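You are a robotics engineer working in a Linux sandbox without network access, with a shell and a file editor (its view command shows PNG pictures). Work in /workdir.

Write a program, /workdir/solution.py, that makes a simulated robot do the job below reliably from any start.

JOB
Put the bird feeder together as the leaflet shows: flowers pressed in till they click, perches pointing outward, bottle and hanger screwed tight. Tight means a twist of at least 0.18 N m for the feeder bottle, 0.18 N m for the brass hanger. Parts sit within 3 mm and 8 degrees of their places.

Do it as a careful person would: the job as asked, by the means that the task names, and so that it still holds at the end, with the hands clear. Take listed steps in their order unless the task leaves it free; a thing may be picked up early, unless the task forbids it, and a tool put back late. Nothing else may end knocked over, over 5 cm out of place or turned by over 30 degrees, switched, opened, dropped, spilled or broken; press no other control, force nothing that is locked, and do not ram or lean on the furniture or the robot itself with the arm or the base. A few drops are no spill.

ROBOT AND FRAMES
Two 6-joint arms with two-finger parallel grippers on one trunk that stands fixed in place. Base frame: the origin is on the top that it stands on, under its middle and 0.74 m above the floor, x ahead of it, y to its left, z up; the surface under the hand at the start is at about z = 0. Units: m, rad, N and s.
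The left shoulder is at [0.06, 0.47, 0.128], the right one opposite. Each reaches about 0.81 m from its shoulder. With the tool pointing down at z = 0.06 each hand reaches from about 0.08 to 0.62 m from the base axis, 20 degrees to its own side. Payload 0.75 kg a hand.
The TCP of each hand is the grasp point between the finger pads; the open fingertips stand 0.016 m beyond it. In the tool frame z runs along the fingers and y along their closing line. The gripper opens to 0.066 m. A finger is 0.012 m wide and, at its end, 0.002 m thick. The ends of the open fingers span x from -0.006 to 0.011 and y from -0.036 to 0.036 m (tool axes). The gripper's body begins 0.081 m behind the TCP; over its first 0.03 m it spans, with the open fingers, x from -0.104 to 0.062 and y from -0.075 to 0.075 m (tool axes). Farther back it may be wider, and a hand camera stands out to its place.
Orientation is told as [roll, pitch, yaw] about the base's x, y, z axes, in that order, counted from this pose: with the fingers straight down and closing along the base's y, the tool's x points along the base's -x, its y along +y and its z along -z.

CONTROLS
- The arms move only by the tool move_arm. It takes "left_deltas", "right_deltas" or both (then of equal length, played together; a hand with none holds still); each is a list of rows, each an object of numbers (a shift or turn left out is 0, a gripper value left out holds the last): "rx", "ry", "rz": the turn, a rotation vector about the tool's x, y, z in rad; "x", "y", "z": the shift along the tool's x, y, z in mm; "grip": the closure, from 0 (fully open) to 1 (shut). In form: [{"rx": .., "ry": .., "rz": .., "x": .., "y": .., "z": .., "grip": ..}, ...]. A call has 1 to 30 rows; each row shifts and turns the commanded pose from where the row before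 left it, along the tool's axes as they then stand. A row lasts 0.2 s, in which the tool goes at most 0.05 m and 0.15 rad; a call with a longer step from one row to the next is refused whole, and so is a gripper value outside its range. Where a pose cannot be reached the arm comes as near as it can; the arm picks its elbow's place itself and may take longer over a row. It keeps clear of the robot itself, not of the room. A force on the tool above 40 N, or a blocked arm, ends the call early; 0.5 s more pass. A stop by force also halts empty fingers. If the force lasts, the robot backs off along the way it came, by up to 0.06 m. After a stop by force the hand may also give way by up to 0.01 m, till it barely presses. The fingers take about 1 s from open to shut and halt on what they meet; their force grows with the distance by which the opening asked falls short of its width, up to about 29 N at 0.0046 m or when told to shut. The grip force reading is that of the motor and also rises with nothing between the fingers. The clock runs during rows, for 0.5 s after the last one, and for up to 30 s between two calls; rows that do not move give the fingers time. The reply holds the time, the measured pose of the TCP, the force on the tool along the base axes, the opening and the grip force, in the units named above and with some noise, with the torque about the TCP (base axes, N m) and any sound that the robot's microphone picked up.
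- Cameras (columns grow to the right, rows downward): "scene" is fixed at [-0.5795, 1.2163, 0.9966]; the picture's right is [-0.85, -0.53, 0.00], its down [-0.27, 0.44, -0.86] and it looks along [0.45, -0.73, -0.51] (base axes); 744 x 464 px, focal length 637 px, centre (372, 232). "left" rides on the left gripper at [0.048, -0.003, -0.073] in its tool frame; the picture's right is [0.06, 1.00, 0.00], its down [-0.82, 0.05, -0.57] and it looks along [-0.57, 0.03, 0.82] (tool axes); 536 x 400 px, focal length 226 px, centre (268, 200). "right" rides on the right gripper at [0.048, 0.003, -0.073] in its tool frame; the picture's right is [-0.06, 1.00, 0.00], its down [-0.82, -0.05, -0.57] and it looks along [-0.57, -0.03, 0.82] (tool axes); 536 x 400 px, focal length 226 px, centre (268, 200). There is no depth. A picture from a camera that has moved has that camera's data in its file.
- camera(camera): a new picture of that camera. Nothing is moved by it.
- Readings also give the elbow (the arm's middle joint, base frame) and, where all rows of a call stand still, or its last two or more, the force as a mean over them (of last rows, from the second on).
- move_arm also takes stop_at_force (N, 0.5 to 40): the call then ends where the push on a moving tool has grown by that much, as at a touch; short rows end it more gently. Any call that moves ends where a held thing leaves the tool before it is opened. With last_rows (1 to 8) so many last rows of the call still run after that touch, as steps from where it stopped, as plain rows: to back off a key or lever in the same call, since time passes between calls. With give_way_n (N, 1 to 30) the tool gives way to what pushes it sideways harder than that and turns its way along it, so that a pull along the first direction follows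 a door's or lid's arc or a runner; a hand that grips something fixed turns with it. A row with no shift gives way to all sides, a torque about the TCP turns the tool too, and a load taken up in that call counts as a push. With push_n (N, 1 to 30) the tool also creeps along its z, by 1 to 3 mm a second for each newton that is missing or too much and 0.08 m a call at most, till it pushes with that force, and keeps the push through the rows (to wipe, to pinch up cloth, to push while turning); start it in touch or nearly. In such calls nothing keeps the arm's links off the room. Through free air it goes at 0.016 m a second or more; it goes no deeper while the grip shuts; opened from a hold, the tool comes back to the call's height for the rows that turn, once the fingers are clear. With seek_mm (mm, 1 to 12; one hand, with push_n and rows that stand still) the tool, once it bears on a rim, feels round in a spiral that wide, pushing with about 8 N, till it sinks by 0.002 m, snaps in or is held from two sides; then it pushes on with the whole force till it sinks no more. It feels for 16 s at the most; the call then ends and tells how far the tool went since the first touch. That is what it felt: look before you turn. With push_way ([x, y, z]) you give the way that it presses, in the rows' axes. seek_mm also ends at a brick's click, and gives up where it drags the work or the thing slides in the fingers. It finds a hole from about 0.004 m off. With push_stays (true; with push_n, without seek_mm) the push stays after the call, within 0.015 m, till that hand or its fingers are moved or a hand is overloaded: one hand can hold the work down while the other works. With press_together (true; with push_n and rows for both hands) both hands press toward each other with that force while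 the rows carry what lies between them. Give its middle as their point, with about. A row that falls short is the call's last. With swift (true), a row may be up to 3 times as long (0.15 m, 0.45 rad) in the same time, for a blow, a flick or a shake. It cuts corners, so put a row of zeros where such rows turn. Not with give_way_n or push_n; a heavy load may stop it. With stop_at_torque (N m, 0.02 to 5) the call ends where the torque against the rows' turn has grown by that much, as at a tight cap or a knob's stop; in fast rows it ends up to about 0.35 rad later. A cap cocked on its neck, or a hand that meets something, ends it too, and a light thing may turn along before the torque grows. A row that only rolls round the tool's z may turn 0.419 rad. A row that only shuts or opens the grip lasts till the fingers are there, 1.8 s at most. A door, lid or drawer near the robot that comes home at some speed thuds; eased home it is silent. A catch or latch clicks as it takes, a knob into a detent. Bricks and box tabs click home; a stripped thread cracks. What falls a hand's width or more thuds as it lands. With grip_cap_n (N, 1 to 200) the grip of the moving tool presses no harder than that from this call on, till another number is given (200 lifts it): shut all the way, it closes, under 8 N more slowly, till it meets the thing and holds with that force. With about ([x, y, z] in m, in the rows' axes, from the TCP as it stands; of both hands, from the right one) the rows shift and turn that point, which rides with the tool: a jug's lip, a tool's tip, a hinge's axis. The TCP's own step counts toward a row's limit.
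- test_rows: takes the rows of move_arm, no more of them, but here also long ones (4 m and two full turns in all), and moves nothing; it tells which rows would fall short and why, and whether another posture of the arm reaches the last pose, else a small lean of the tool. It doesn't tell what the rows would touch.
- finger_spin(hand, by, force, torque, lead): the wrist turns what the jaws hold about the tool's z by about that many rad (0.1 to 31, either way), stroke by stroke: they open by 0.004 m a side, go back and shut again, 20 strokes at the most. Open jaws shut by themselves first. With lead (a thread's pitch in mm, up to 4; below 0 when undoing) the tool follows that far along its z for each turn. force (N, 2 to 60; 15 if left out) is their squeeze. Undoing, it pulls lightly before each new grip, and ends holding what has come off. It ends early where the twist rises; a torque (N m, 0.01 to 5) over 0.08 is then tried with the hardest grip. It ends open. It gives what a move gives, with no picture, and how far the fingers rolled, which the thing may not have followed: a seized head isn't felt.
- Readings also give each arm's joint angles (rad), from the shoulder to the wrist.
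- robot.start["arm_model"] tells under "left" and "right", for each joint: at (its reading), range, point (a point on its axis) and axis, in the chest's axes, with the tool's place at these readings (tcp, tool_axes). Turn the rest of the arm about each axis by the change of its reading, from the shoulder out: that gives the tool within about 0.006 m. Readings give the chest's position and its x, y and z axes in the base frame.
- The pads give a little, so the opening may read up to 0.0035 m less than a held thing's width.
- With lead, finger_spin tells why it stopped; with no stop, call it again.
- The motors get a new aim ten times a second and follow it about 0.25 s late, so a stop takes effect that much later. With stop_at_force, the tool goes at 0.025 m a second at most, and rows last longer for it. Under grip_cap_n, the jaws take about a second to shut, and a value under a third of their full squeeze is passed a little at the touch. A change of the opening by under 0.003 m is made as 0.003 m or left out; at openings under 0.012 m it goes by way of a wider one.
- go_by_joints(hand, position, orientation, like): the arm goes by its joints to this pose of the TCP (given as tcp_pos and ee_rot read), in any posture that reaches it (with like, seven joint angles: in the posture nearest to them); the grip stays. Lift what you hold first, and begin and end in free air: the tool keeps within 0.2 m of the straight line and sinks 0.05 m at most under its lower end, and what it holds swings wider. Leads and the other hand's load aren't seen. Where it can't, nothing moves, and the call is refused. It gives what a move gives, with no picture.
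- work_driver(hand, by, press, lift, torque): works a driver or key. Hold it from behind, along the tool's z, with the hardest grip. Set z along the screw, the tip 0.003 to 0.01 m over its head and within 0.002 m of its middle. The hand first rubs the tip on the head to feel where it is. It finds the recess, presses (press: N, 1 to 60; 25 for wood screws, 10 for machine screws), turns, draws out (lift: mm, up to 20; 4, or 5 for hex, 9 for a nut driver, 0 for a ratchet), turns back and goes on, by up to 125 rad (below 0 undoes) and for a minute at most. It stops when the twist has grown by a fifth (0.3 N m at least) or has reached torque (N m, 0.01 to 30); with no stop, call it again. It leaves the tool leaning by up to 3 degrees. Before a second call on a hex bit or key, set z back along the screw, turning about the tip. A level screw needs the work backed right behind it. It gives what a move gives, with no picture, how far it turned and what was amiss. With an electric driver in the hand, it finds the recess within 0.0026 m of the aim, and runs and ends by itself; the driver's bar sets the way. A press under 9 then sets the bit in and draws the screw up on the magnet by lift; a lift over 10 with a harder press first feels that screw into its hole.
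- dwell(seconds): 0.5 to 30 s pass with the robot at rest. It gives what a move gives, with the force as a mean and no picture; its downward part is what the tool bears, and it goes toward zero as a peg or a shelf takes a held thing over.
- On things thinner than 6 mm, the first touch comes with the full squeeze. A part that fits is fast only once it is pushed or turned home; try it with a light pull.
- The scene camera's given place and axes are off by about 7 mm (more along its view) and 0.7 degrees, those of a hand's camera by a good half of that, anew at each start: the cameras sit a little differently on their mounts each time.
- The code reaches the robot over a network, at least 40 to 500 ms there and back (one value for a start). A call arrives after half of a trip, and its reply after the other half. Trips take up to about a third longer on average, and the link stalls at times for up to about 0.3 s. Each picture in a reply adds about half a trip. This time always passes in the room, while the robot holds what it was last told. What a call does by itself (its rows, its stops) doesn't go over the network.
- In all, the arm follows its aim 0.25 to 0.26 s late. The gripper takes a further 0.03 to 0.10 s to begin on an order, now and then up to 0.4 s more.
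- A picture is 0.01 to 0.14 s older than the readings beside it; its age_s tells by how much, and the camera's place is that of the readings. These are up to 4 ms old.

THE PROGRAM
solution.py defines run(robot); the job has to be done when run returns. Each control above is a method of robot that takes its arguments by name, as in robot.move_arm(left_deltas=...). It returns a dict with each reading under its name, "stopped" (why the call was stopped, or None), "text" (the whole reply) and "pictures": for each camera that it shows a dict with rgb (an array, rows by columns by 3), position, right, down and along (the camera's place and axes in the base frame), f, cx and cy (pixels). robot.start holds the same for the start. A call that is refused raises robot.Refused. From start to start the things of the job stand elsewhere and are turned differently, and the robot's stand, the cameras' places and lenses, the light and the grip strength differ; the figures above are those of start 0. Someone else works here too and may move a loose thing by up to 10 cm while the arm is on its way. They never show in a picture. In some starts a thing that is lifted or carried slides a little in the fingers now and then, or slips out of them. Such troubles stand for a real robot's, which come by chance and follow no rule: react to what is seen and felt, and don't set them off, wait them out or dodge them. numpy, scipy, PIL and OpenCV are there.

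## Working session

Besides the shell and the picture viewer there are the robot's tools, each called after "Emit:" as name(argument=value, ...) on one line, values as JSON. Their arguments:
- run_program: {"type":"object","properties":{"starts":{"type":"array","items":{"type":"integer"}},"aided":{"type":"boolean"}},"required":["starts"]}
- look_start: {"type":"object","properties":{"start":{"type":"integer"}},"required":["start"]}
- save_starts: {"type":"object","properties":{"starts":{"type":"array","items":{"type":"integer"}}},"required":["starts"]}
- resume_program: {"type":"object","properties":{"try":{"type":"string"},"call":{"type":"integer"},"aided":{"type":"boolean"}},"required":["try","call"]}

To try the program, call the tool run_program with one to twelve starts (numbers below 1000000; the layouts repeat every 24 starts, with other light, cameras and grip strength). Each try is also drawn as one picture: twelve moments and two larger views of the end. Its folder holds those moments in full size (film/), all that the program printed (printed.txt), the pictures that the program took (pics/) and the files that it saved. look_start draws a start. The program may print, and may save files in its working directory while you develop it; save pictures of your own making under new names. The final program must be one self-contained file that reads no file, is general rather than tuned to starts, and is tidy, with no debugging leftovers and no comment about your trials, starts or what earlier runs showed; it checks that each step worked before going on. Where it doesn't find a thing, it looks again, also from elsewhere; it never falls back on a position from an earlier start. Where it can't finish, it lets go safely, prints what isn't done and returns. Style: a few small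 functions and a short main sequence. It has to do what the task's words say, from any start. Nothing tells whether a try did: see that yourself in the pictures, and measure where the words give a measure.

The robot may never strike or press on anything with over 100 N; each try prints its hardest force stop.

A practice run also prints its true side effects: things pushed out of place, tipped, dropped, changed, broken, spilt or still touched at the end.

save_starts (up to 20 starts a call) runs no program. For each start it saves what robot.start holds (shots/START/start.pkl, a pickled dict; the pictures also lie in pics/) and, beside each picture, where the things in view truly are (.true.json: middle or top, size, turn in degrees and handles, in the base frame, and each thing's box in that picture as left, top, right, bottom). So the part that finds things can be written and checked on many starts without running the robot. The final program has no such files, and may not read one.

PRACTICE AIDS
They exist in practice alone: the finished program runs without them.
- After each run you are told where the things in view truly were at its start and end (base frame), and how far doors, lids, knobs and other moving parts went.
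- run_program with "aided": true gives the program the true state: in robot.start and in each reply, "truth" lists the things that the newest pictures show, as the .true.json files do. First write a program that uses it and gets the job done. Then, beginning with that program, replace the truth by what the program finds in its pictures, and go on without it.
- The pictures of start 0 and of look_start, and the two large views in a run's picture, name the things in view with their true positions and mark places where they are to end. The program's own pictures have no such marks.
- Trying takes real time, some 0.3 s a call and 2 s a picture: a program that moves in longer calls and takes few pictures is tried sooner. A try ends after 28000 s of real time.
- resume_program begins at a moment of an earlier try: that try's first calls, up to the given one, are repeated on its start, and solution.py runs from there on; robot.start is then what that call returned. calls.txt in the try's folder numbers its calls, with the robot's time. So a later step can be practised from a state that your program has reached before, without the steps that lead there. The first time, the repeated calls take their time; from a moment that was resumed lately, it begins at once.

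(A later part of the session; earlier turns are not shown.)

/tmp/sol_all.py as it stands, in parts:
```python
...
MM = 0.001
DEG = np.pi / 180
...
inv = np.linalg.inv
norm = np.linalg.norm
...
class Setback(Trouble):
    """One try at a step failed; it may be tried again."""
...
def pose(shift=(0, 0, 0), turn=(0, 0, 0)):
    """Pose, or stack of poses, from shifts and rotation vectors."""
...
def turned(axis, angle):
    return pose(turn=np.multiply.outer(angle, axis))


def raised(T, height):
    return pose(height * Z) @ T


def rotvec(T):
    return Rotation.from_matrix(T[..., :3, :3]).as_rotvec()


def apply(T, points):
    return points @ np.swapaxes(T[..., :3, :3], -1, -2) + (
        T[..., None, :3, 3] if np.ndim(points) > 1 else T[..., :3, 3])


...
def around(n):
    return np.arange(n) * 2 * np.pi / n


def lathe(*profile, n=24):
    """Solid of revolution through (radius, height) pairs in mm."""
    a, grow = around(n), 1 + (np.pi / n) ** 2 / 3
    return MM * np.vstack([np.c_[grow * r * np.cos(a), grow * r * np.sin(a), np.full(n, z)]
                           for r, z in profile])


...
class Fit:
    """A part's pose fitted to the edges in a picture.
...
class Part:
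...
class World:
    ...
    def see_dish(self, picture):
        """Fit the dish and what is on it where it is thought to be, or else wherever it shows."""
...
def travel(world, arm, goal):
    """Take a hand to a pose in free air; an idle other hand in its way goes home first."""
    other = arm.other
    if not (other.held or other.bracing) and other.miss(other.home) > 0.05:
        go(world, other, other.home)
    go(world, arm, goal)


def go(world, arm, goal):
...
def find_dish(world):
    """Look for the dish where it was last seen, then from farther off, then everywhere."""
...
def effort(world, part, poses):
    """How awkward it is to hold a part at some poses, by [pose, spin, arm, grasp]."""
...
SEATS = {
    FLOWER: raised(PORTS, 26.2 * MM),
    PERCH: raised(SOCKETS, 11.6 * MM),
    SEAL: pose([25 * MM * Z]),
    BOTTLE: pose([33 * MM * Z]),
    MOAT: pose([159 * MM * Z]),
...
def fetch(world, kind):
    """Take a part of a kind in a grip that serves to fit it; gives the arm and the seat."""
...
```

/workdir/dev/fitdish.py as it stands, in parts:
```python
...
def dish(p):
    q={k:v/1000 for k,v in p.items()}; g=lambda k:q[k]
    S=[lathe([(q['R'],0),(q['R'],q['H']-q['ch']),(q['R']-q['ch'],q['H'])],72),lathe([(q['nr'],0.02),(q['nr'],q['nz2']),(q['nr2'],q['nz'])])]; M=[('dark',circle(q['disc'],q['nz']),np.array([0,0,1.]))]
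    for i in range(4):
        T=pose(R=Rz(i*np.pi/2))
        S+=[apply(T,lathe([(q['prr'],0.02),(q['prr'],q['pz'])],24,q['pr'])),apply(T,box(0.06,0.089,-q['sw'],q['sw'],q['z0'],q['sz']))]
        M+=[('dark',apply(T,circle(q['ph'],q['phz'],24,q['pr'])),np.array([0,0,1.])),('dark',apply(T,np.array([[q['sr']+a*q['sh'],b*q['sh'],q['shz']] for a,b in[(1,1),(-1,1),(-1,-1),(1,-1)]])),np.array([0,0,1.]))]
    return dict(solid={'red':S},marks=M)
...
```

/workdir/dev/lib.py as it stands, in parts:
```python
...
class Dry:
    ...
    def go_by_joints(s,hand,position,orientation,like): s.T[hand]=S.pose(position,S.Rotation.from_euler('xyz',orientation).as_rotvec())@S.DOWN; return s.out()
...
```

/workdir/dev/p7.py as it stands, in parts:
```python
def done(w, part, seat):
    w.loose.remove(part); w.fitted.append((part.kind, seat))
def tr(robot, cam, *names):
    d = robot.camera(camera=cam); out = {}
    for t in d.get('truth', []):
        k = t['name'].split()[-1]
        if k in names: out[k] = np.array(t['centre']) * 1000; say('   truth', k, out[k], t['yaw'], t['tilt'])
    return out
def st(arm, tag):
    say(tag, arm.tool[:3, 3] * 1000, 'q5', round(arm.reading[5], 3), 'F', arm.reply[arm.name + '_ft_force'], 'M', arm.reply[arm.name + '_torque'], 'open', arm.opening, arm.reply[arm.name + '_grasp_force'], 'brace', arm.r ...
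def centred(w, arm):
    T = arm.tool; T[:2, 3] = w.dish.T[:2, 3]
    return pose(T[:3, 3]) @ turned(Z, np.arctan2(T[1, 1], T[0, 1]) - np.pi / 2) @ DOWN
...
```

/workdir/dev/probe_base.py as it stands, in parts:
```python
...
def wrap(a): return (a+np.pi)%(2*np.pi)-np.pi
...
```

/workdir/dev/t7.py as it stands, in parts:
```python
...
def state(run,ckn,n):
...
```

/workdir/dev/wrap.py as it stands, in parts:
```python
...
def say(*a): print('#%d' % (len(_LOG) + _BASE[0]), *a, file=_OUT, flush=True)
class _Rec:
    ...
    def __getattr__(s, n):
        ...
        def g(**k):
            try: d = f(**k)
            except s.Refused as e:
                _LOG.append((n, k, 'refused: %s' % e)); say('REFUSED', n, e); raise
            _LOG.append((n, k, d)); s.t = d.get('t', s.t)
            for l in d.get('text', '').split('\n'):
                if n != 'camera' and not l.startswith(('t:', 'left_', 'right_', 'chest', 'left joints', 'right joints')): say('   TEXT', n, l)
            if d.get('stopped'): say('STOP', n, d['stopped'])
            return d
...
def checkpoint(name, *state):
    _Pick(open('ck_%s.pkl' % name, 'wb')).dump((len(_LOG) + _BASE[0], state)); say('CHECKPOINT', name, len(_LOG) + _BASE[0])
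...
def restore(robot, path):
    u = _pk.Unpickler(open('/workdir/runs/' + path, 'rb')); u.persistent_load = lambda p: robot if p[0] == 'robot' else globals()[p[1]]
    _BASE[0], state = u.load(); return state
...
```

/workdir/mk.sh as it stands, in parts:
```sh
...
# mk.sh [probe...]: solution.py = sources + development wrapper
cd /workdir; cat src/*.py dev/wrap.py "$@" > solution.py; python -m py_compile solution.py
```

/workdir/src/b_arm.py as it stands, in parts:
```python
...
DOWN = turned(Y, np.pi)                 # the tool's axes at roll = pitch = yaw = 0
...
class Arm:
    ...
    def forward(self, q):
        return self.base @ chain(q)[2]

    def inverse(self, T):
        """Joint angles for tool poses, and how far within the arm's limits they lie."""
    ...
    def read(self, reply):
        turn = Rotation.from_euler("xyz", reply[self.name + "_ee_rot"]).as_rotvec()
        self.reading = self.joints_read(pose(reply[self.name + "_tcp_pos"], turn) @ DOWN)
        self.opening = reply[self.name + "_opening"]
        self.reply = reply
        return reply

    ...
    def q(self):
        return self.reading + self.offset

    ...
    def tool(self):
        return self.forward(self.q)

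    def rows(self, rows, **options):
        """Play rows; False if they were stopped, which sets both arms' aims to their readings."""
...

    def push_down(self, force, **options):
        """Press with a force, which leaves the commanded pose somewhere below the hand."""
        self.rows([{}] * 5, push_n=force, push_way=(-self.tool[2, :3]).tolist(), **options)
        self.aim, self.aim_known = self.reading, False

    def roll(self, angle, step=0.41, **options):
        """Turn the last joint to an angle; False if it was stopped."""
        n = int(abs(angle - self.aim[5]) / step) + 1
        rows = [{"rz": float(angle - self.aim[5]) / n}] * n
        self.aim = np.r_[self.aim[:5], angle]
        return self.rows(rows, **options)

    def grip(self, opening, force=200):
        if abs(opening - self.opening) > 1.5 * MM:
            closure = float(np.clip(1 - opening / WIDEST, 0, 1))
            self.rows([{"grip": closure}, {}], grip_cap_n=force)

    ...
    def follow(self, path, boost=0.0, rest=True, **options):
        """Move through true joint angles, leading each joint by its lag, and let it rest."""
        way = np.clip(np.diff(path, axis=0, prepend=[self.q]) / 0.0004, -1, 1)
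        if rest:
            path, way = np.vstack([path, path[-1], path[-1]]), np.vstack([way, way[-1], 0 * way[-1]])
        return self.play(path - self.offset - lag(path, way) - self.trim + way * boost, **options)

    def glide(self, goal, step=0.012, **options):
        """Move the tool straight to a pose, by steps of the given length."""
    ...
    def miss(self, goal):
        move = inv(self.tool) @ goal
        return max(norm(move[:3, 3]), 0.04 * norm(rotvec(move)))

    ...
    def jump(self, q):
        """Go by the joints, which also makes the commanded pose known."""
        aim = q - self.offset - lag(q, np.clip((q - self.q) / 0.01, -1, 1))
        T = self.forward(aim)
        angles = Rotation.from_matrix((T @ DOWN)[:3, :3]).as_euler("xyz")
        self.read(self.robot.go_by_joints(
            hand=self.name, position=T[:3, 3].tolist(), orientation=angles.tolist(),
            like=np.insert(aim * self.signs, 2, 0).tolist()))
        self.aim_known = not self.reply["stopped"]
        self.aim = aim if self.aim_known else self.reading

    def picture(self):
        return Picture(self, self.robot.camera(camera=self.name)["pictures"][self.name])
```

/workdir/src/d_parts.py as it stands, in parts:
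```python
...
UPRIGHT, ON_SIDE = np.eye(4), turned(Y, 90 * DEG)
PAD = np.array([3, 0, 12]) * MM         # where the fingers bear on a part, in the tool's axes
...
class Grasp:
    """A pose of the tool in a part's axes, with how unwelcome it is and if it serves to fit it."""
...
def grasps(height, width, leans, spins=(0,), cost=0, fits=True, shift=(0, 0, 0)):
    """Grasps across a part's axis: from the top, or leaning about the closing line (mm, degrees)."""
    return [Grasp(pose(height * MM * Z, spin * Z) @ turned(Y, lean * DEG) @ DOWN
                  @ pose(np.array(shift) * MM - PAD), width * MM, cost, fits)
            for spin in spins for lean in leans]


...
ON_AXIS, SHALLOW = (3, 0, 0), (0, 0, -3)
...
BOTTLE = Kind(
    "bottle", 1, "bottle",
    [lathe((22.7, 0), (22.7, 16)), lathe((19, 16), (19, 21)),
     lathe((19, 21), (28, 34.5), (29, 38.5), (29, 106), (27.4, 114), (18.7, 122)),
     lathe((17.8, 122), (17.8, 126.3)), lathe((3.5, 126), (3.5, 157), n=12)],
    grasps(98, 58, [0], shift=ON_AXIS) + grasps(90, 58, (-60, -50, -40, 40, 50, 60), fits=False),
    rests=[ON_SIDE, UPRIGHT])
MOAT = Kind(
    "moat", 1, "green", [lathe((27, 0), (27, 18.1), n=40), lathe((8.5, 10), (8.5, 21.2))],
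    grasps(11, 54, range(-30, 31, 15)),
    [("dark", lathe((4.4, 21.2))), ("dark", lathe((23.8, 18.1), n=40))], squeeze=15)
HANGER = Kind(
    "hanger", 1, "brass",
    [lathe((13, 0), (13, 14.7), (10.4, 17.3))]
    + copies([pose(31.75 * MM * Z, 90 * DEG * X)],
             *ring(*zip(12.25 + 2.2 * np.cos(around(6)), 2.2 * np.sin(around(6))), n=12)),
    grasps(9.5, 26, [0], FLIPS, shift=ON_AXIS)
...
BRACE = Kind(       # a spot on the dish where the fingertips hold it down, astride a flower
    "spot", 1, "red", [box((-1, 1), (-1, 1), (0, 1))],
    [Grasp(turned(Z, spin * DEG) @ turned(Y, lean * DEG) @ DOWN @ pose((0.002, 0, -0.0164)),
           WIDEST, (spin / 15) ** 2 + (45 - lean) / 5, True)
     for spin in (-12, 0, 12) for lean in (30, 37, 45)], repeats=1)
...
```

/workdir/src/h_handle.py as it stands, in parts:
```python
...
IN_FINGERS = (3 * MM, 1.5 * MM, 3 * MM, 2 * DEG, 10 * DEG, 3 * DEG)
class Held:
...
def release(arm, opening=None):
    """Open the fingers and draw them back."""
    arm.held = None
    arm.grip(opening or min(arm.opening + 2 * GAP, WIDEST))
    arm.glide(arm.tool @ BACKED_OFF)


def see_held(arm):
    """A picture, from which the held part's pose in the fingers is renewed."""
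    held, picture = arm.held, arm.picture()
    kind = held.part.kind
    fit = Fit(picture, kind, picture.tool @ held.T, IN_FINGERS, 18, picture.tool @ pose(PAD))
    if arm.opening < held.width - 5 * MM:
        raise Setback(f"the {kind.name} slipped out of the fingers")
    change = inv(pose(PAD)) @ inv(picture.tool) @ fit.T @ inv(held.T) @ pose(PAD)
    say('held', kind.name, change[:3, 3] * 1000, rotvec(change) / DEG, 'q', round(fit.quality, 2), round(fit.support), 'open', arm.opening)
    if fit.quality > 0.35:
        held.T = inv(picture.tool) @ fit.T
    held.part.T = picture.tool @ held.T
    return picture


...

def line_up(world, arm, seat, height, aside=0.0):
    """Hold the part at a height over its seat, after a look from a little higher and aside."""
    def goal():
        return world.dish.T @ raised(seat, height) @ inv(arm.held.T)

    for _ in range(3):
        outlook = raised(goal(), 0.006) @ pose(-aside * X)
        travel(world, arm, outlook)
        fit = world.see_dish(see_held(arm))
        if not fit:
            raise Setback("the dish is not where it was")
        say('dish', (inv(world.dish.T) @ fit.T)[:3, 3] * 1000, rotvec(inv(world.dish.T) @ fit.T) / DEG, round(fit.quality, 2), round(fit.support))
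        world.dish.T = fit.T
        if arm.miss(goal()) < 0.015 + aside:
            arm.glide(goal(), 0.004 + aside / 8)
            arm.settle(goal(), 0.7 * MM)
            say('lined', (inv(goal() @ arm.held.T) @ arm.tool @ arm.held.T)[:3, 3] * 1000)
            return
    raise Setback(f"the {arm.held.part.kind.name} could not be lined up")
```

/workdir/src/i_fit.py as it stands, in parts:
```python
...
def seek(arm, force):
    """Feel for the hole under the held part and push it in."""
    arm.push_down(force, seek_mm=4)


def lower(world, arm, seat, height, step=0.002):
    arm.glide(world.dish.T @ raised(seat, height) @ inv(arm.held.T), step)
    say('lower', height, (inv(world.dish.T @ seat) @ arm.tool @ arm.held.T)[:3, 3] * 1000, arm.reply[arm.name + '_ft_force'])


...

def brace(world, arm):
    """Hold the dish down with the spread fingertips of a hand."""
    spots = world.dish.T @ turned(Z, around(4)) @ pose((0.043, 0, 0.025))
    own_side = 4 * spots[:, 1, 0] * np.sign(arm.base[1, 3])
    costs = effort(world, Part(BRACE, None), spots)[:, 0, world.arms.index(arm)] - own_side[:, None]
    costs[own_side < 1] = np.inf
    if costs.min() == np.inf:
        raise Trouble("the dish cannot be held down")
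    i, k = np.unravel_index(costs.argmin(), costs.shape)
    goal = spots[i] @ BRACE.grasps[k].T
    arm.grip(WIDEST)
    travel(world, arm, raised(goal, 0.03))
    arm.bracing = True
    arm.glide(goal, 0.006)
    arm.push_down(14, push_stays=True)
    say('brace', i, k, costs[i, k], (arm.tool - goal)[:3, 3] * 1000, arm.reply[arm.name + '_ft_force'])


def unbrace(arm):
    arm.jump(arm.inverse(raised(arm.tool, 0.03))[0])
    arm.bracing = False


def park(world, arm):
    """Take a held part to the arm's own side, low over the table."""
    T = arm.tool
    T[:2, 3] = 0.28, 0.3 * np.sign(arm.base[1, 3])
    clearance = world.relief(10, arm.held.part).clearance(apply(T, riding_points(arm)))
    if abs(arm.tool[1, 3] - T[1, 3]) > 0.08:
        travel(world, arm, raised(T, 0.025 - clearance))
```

View /workdir/v.png

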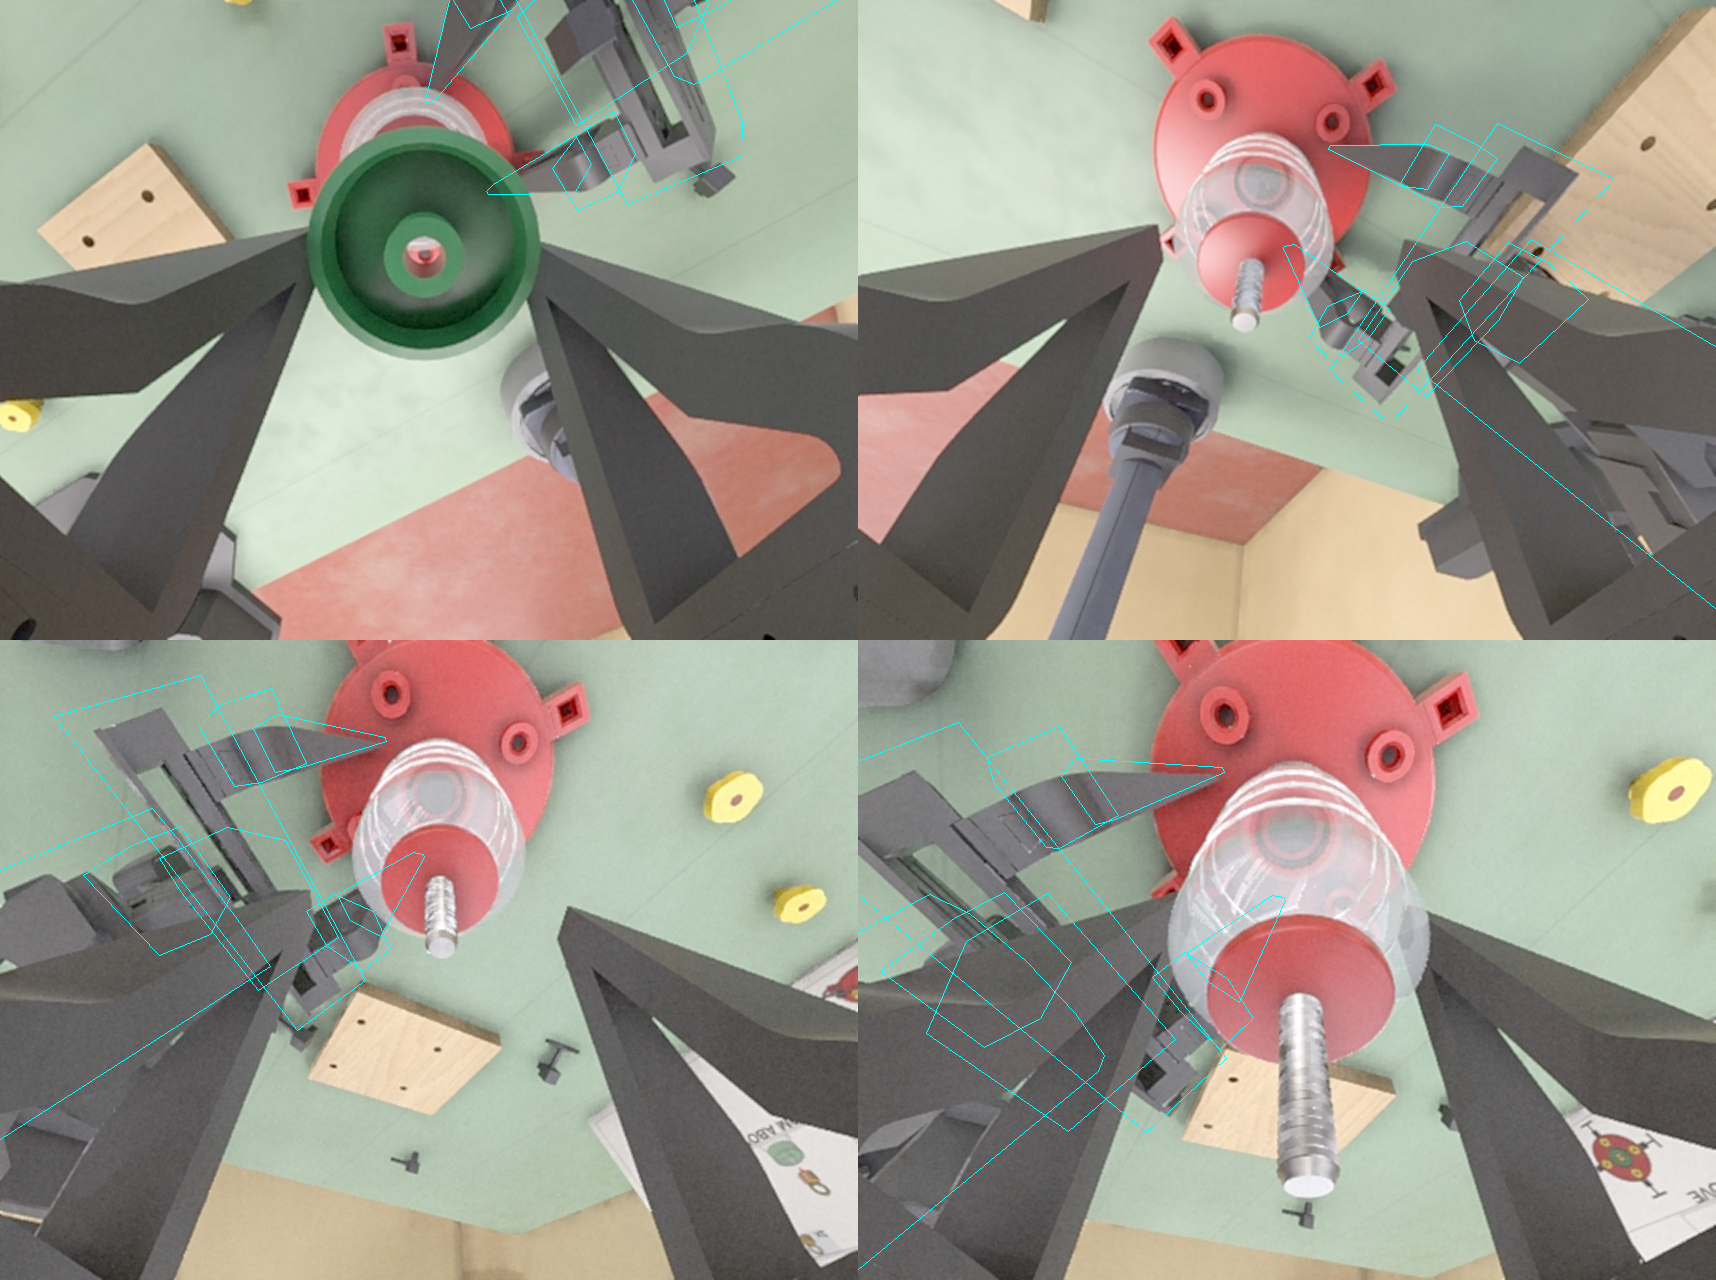

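```bash
cd /workdir && python - <<'E'
p='src/d_parts.py'; s=open(p).read()
s=s.replace('''    grasps(98, 58, [0], shift=ON_AXIS) + grasps(90, 58, (-60, -50, -40, 40, 50, 60), fits=False),
    rests=[ON_SIDE, UPRIGHT])''','''    grasps(99, 58, [0], shift=ON_AXIS) + grasps(90, 58, (-60, -50, -40, 40, 50, 60), fits=False),
    [("red", lathe((17.8, 122), (17.8, 126.3)))], rests=[ON_SIDE, UPRIGHT])''')
old=s[s.index('    [Grasp(turned(Z, spin * DEG) @ turned(Y, lean * DEG) @ DOWN @ pose((0.002'):s.index('LOOSE =')]
s=s.replace(old,'''    [Grasp(turned(Z, spin * DEG) @ turned(Y, 45 * DEG) @ DOWN @ pose((0.002, 0, -0.0164)),
           40 * MM, (spin / 10) ** 2, True) for spin in (-8, 0, 8)], repeats=1)
''')
open(p,'w').write(s)

p='src/b_arm.py'; s=open(p).read()
old=s[s.index('    def push_down('):s.index('    def roll(')]
s=s.replace(old,'''    def push(self, force, way=-Z, **options):
        """Press with a force, which leaves the commanded pose somewhere beyond the hand."""
        way = self.tool[:3, :3].T @ way / norm(way)
        self.rows([{}] * 5, push_n=force, push_way=way.tolist(), **options)
        self.aim, self.aim_known = self.reading, False

    @property
    def twist(self):
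        """The torque against a forward roll of the tool."""
        return -self.forward(self.reading)[:3, 2] @ self.reply[self.name + "_torque"]

''')
old=s[s.index('        self.read(self.robot.go_by_joints('):s.index('    def picture(')]
s=s.replace(old,'''        try:
            self.read(self.robot.go_by_joints(
                hand=self.name, position=T[:3, 3].tolist(), orientation=angles.tolist(),
                like=np.insert(aim * self.signs, 2, 0).tolist()))
        except self.robot.Refused:
            self.follow(q[None])
            return
        self.aim_known = not self.reply["stopped"]
        self.aim = aim if self.aim_known else self.reading

''')
open(p,'w').write(s)

p='src/h_handle.py'; s=open(p).read()
s=s.replace("if fit.quality > 0.35:","if fit.quality > 0.3:")
s=s.replace("outlook = raised(goal(), 0.006) @ pose(-aside * X)\n        travel(world, arm, outlook)","toward_camera = goal()[:3, 0] * (1, 1, 0)\n        travel(world, arm, pose(0.006 * Z - aside * toward_camera / norm(toward_camera)) @ goal())")
open(p,'w').write(s)

p='src/i_fit.py'; s=open(p).read()
s=s.replace("arm.push_down(force, seek_mm=4)","arm.push(force, seek_mm=4)")
old=s[s.index('def brace('):s.index('def park(')]
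s=s.replace(old,'''def brace(world, arm):
    """Hold the dish down with the spread fingertips of a hand."""
    for _ in range(3):
        spots = world.dish.T @ turned(Z, around(4)) @ pose((0.053, 0, 0.025))
        own_side = 4 * spots[:, 1, 0] * np.sign(arm.base[1, 3])
        costs = effort(world, Part(BRACE, None), spots)[:, 0, world.arms.index(arm)] - own_side[:, None]
        costs[own_side < 1] = np.inf
        if costs.min() == np.inf:
            raise Setback("the dish cannot be held down where it stands")
        i, k = np.unravel_index(costs.argmin(), costs.shape)
        spot = inv(world.dish.T) @ spots[i] @ BRACE.grasps[k].T
        arm.grip(BRACE.grasps[k].opening)
        travel(world, arm, raised(world.dish.T @ spot, 0.035))
        watch_dish(world, arm.picture())
        if arm.miss(raised(world.dish.T @ spot, 0.035)) < 0.012:
            arm.bracing = True
            arm.glide(world.dish.T @ spot, 0.006)
            arm.push(13, 0.45 * spots[i, :3, 0] - Z, push_stays=True)
            say('brace', i, k, costs[i, k], (inv(spots[i]) @ arm.tool @ inv(BRACE.grasps[k].T))[:3, 3] * 1000, arm.reply[arm.name + '_ft_force'])
            return
    raise Setback("the dish does not stay in its place")


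def unbrace(world, arm):
    """Send the working hand home, then lift the hand that holds the dish down."""
    go(world, arm.other, arm.other.home)
    arm.jump(arm.inverse(raised(arm.tool, 0.03))[0])
    arm.bracing = False


''')
open(p,'w').write(s)

p='src/h_handle.py'; s=open(p).read()
old=s[s.index('        fit = world.see_dish(see_held(arm))'):s.index('        if arm.miss(goal())')]
s=s.replace(old,'        watch_dish(world, see_held(arm))\n')
s=s.replace('def line_up(','''def watch_dish(world, picture):
    """Renew the dish's pose from a picture that must show it."""
    fit = world.see_dish(picture)
    if not fit:
        raise Setback("the dish is not where it was")
    say('dish', (inv(world.dish.T) @ fit.T)[:3, 3] * 1000, rotvec(inv(world.dish.T) @ fit.T) / DEG, round(fit.quality, 2), round(fit.support))
    world.dish.T = fit.T


def line_up(''')
open(p,'w').write(s)

p='dev/wrap.py'; s=open(p).read()
s=s.replace("'right joints'))","'right joints', 'stops so far', 'stopped'))")
open(p,'w').write(s)
E
python - <<'E'
s=open('/workdir/dev/p7.py').read()
head=s[:s.index('def centred')]
open('/workdir/dev/p8.py','w').write(head+'''
def over_axis(w, arm, z):
    T = arm.tool
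    return pose(np.r_[apply(w.dish.T, z * Z)[:2], z]) @ turned(Z, np.arctan2(T[1, 1], T[0, 1]) - np.pi / 2) @ DOWN
def rel(w, arm, seat):
    p = see_held(arm); f = w.see_dish(p)
    if f: m = inv(f.T @ seat) @ arm.held.part.T; say('rel', m[:3, 3] * 1000, round(f.quality, 2), round(f.support))
def probe(robot):
    w, = restore(robot, '016_start6/ck_bottle_done.pkl'); l, r = w.arms
    SEATS[MOAT] = pose([158.8 * MM * Z]); SEATS[HANGER] = pose(180 * MM * Z, np.outer(around(12), Z))
    go(w, l, l.home)
    arm, seat = fetch(w, MOAT); part = arm.held.part
    park(w, arm); brace(w, arm.other); checkpoint('moat', w, arm, seat)
    line_up(w, arm, seat, 0.035, 0.042); tr(robot, arm.name, 'moat', 'bottle', 'dish')
    lower(w, arm, seat, 0.022); st(arm, 'lowered'); tr(robot, arm.name, 'moat', 'bottle', 'dish')
    h = (inv(w.dish.T @ seat) @ arm.tool @ arm.held.T)[2, 3]
    if h > 0.027:
        seek(arm, 6); st(arm, 'sought'); tr(robot, arm.name, 'moat', 'bottle', 'dish')
        h = (inv(w.dish.T @ seat) @ arm.tool @ arm.held.T)[2, 3]
        if h > 0.027: return
    lower(w, arm, seat, -0.001, 0.005); release(arm); done(w, part, seat); w.see_dish(arm.picture()); tr(robot, arm.name, 'moat', 'bottle', 'dish'); unbrace(w, arm.other); checkpoint('moat_done', w)
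    arm, seat = fetch(w, HANGER); part = arm.held.part; width = arm.held.width
    park(w, arm); brace(w, arm.other); checkpoint('hanger', w, arm, seat)
    for off in (3.5, 2, 0):
        s2 = pose((off * MM, 0, 0)) @ seat
        line_up(w, arm, s2, 0.014, 0.03); tr(robot, arm.name, 'hanger', 'moat', 'bottle')
        lower(w, arm, s2, 0.004); st(arm, 'lowered'); tr(robot, arm.name, 'hanger', 'moat', 'bottle'); rel(w, arm, seat)
        if off: arm.glide(raised(arm.tool, 0.012))
    z0 = arm.tool[2, 3]; checkpoint('on', w, arm, seat)
    arm.roll(-2.8); st(arm, 'back'); tr(robot, arm.name, 'hanger', 'bottle')
    arm.glide(over_axis(w, arm, z0 - 0.003), rest=False)
    arm.roll(2.8, stop_at_torque=0.15); st(arm, 'fwd'); t = tr(robot, arm.name, 'hanger', 'bottle'); rel(w, arm, seat); z1 = t['hanger'][2]
    for n in range(14):
        z = z0 - 0.001 + (t['hanger'][2] - z1) * MM
        arm.glide(over_axis(w, arm, z)); arm.grip(width + 0.010); arm.roll(-2.8); st(arm, 'open'); arm.grip(0, 20)
        arm.glide(over_axis(w, arm, z - 0.002), rest=False)
        free = arm.roll(2.8, stop_at_torque=0.12); st(arm, 'fwd'); t = tr(robot, arm.name, 'hanger', 'bottle')
        if not free: break
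    checkpoint('snug', w, arm, seat)
    arm.grip(width + 0.010); arm.glide(over_axis(w, arm, z)); arm.roll(0); arm.grip(0, 200); st(arm, 'regripped'); tr(robot, arm.name, 'hanger', 'bottle')
    arm.roll(0.58, 0.02, stop_at_torque=0.22); st(arm, 'slow'); tr(robot, arm.name, 'hanger', 'bottle')
    for n in range(8):
        if arm.twist > 0.32: break
        arm.roll(arm.aim[5] + (0.38 - arm.twist) / 15); st(arm, 'step'); say(arm.twist)
    release(arm); done(w, part, seat); w.see_dish(arm.picture()); tr(robot, arm.name, 'hanger', 'moat', 'bottle', 'dish'); unbrace(w, arm.other); go(w, arm.other, arm.other.home); checkpoint('end', w)
    find_dish(w)
''')
E
cd dev && cat > t8.py <<'E'
from t7 import *
for run,c,n in (('016_start2','bottle',109),('016_start6','bottle',108),('015_start0','bottle',413),('015_start0','lined',427)):
    w,p=state(run,c,n) if run[:3]=='016' else (None,None)
    if not w: continue
    arm=p.arm; h=arm.held; fit=Fit(p,BOTTLE,p.tool@h.T,IN_FINGERS,18,p.tool@pose(PAD)); ch=inv(pose(PAD))@inv(p.tool)@fit.T@inv(h.T)@pose(PAD)
    print(n,ch[:3,3]*1000,rotvec(ch)/DEG,fit.quality,fit.support)
for run,n in (('016_start2',173),('016_start6',149),('016_start2',191)):
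    w,p=state(run,'bottle_done',n); f=w.see_dish(p); print(n,f and (f.T[:3,3]*1000,rotvec(f.T)/DEG,f.quality,f.support))
E
python t8.py; cd ..; ./mk.sh dev/p8.py
```

```text
109 [-0.575 -0.272 10.848] [-0.292  1.125  0.519] 0.5294801130823631 167.31571573402675
108 [-0.157 -0.609 -0.225] [ 1.211  1.828 -1.166] 0.4933243337186565 180.06338180730964
173 (array([218.465,  10.614,  -0.753]), array([-0.272, -0.431, 65.181]), np.float64(0.5773767585983693), np.float64(277.71822088581564))
149 (array([215.58 ,   1.983,   0.125]), array([ 0.272,  0.205, 61.087]), np.float64(0.5883694478578141), np.float64(263.5895126403007))
191 None
```

Emit:
resume_program(try="016_start6", call=150, aided=true)

```text
start 6: the program ran to its end; ended at 754 s after 211 calls; force stops 1, the hardest at 40 N; side effects: none; picture: runs/017_start6/film.png
truly, at the start (base frame, m): feeder dish middle [0.21, 0.002, 0.022], turned 61.0 degrees; black perch middle [0.218, -0.268, 0.008], turned -170.0 degrees; black perch middle [0.393, -0.032, 0.008], turned -39.0 degrees; black perch middle [0.472, -0.46, 0.008], turned -90.0 degrees; black perch middle [0.475, -0.161, 0.008], turned 96.0 degrees; white seal middle [0.345, 0.392, 0.005], turned -45.0 degrees; green ant moat middle [0.253, 0.417, 0.011], turned 105.0 degrees; yellow flower middle [0.478, 0.082, 0.013], turned 135.0 degrees; yellow flower middle [0.366, 0.096, 0.013], turned -73.0 degrees; yellow flower middle [0.4, 0.204, 0.013], turned 8.0 degrees; yellow flower middle [0.194, 0.323, 0.013], turned -178.0 degrees; feeder bottle middle [0.547, 0.366, 0.029], turned -151.0 degrees; brass hanger middle [0.141, -0.188, 0.009], turned 105.0 degrees; perch holder middle [0.333, -0.248, 0.009], turned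 -85.0 degrees; flower holder middle [0.287, 0.232, 0.008], turned -91.0 degrees; leaflet middle [0.685, -0.013, 0.133], turned -84.0 degrees
truly, at the end (base frame, m): feeder dish middle [0.192, 0.001, 0.022], turned -6.0 degrees; black perch middle [0.393, -0.032, 0.008], turned -39.0 degrees; black perch middle [0.472, -0.46, 0.008], turned -90.0 degrees; black perch middle [0.475, -0.161, 0.008], turned 96.0 degrees; white seal middle [0.193, 0.001, 0.028], turned -92.0 degrees; green ant moat middle [0.192, 0.0, 0.169], turned 128.0 degrees; yellow flower middle [0.478, 0.082, 0.013], turned 135.0 degrees; yellow flower middle [0.366, 0.096, 0.013], turned -73.0 degrees; yellow flower middle [0.4, 0.204, 0.013], turned 8.0 degrees; yellow flower middle [0.194, 0.323, 0.013], turned -178.0 degrees; feeder bottle middle [0.192, 0.001, 0.111], turned 64.0 degrees; brass hanger middle [0.192, 0.001, 0.203], turned -19.0 degrees; perch holder middle [0.333, -0.248, 0.009], turned -85.0 degrees; flower holder middle [0.287, 0.232, 0.008], turned -91.0 degrees
calls 211 pics 44 t 754.0 cpu 16
```

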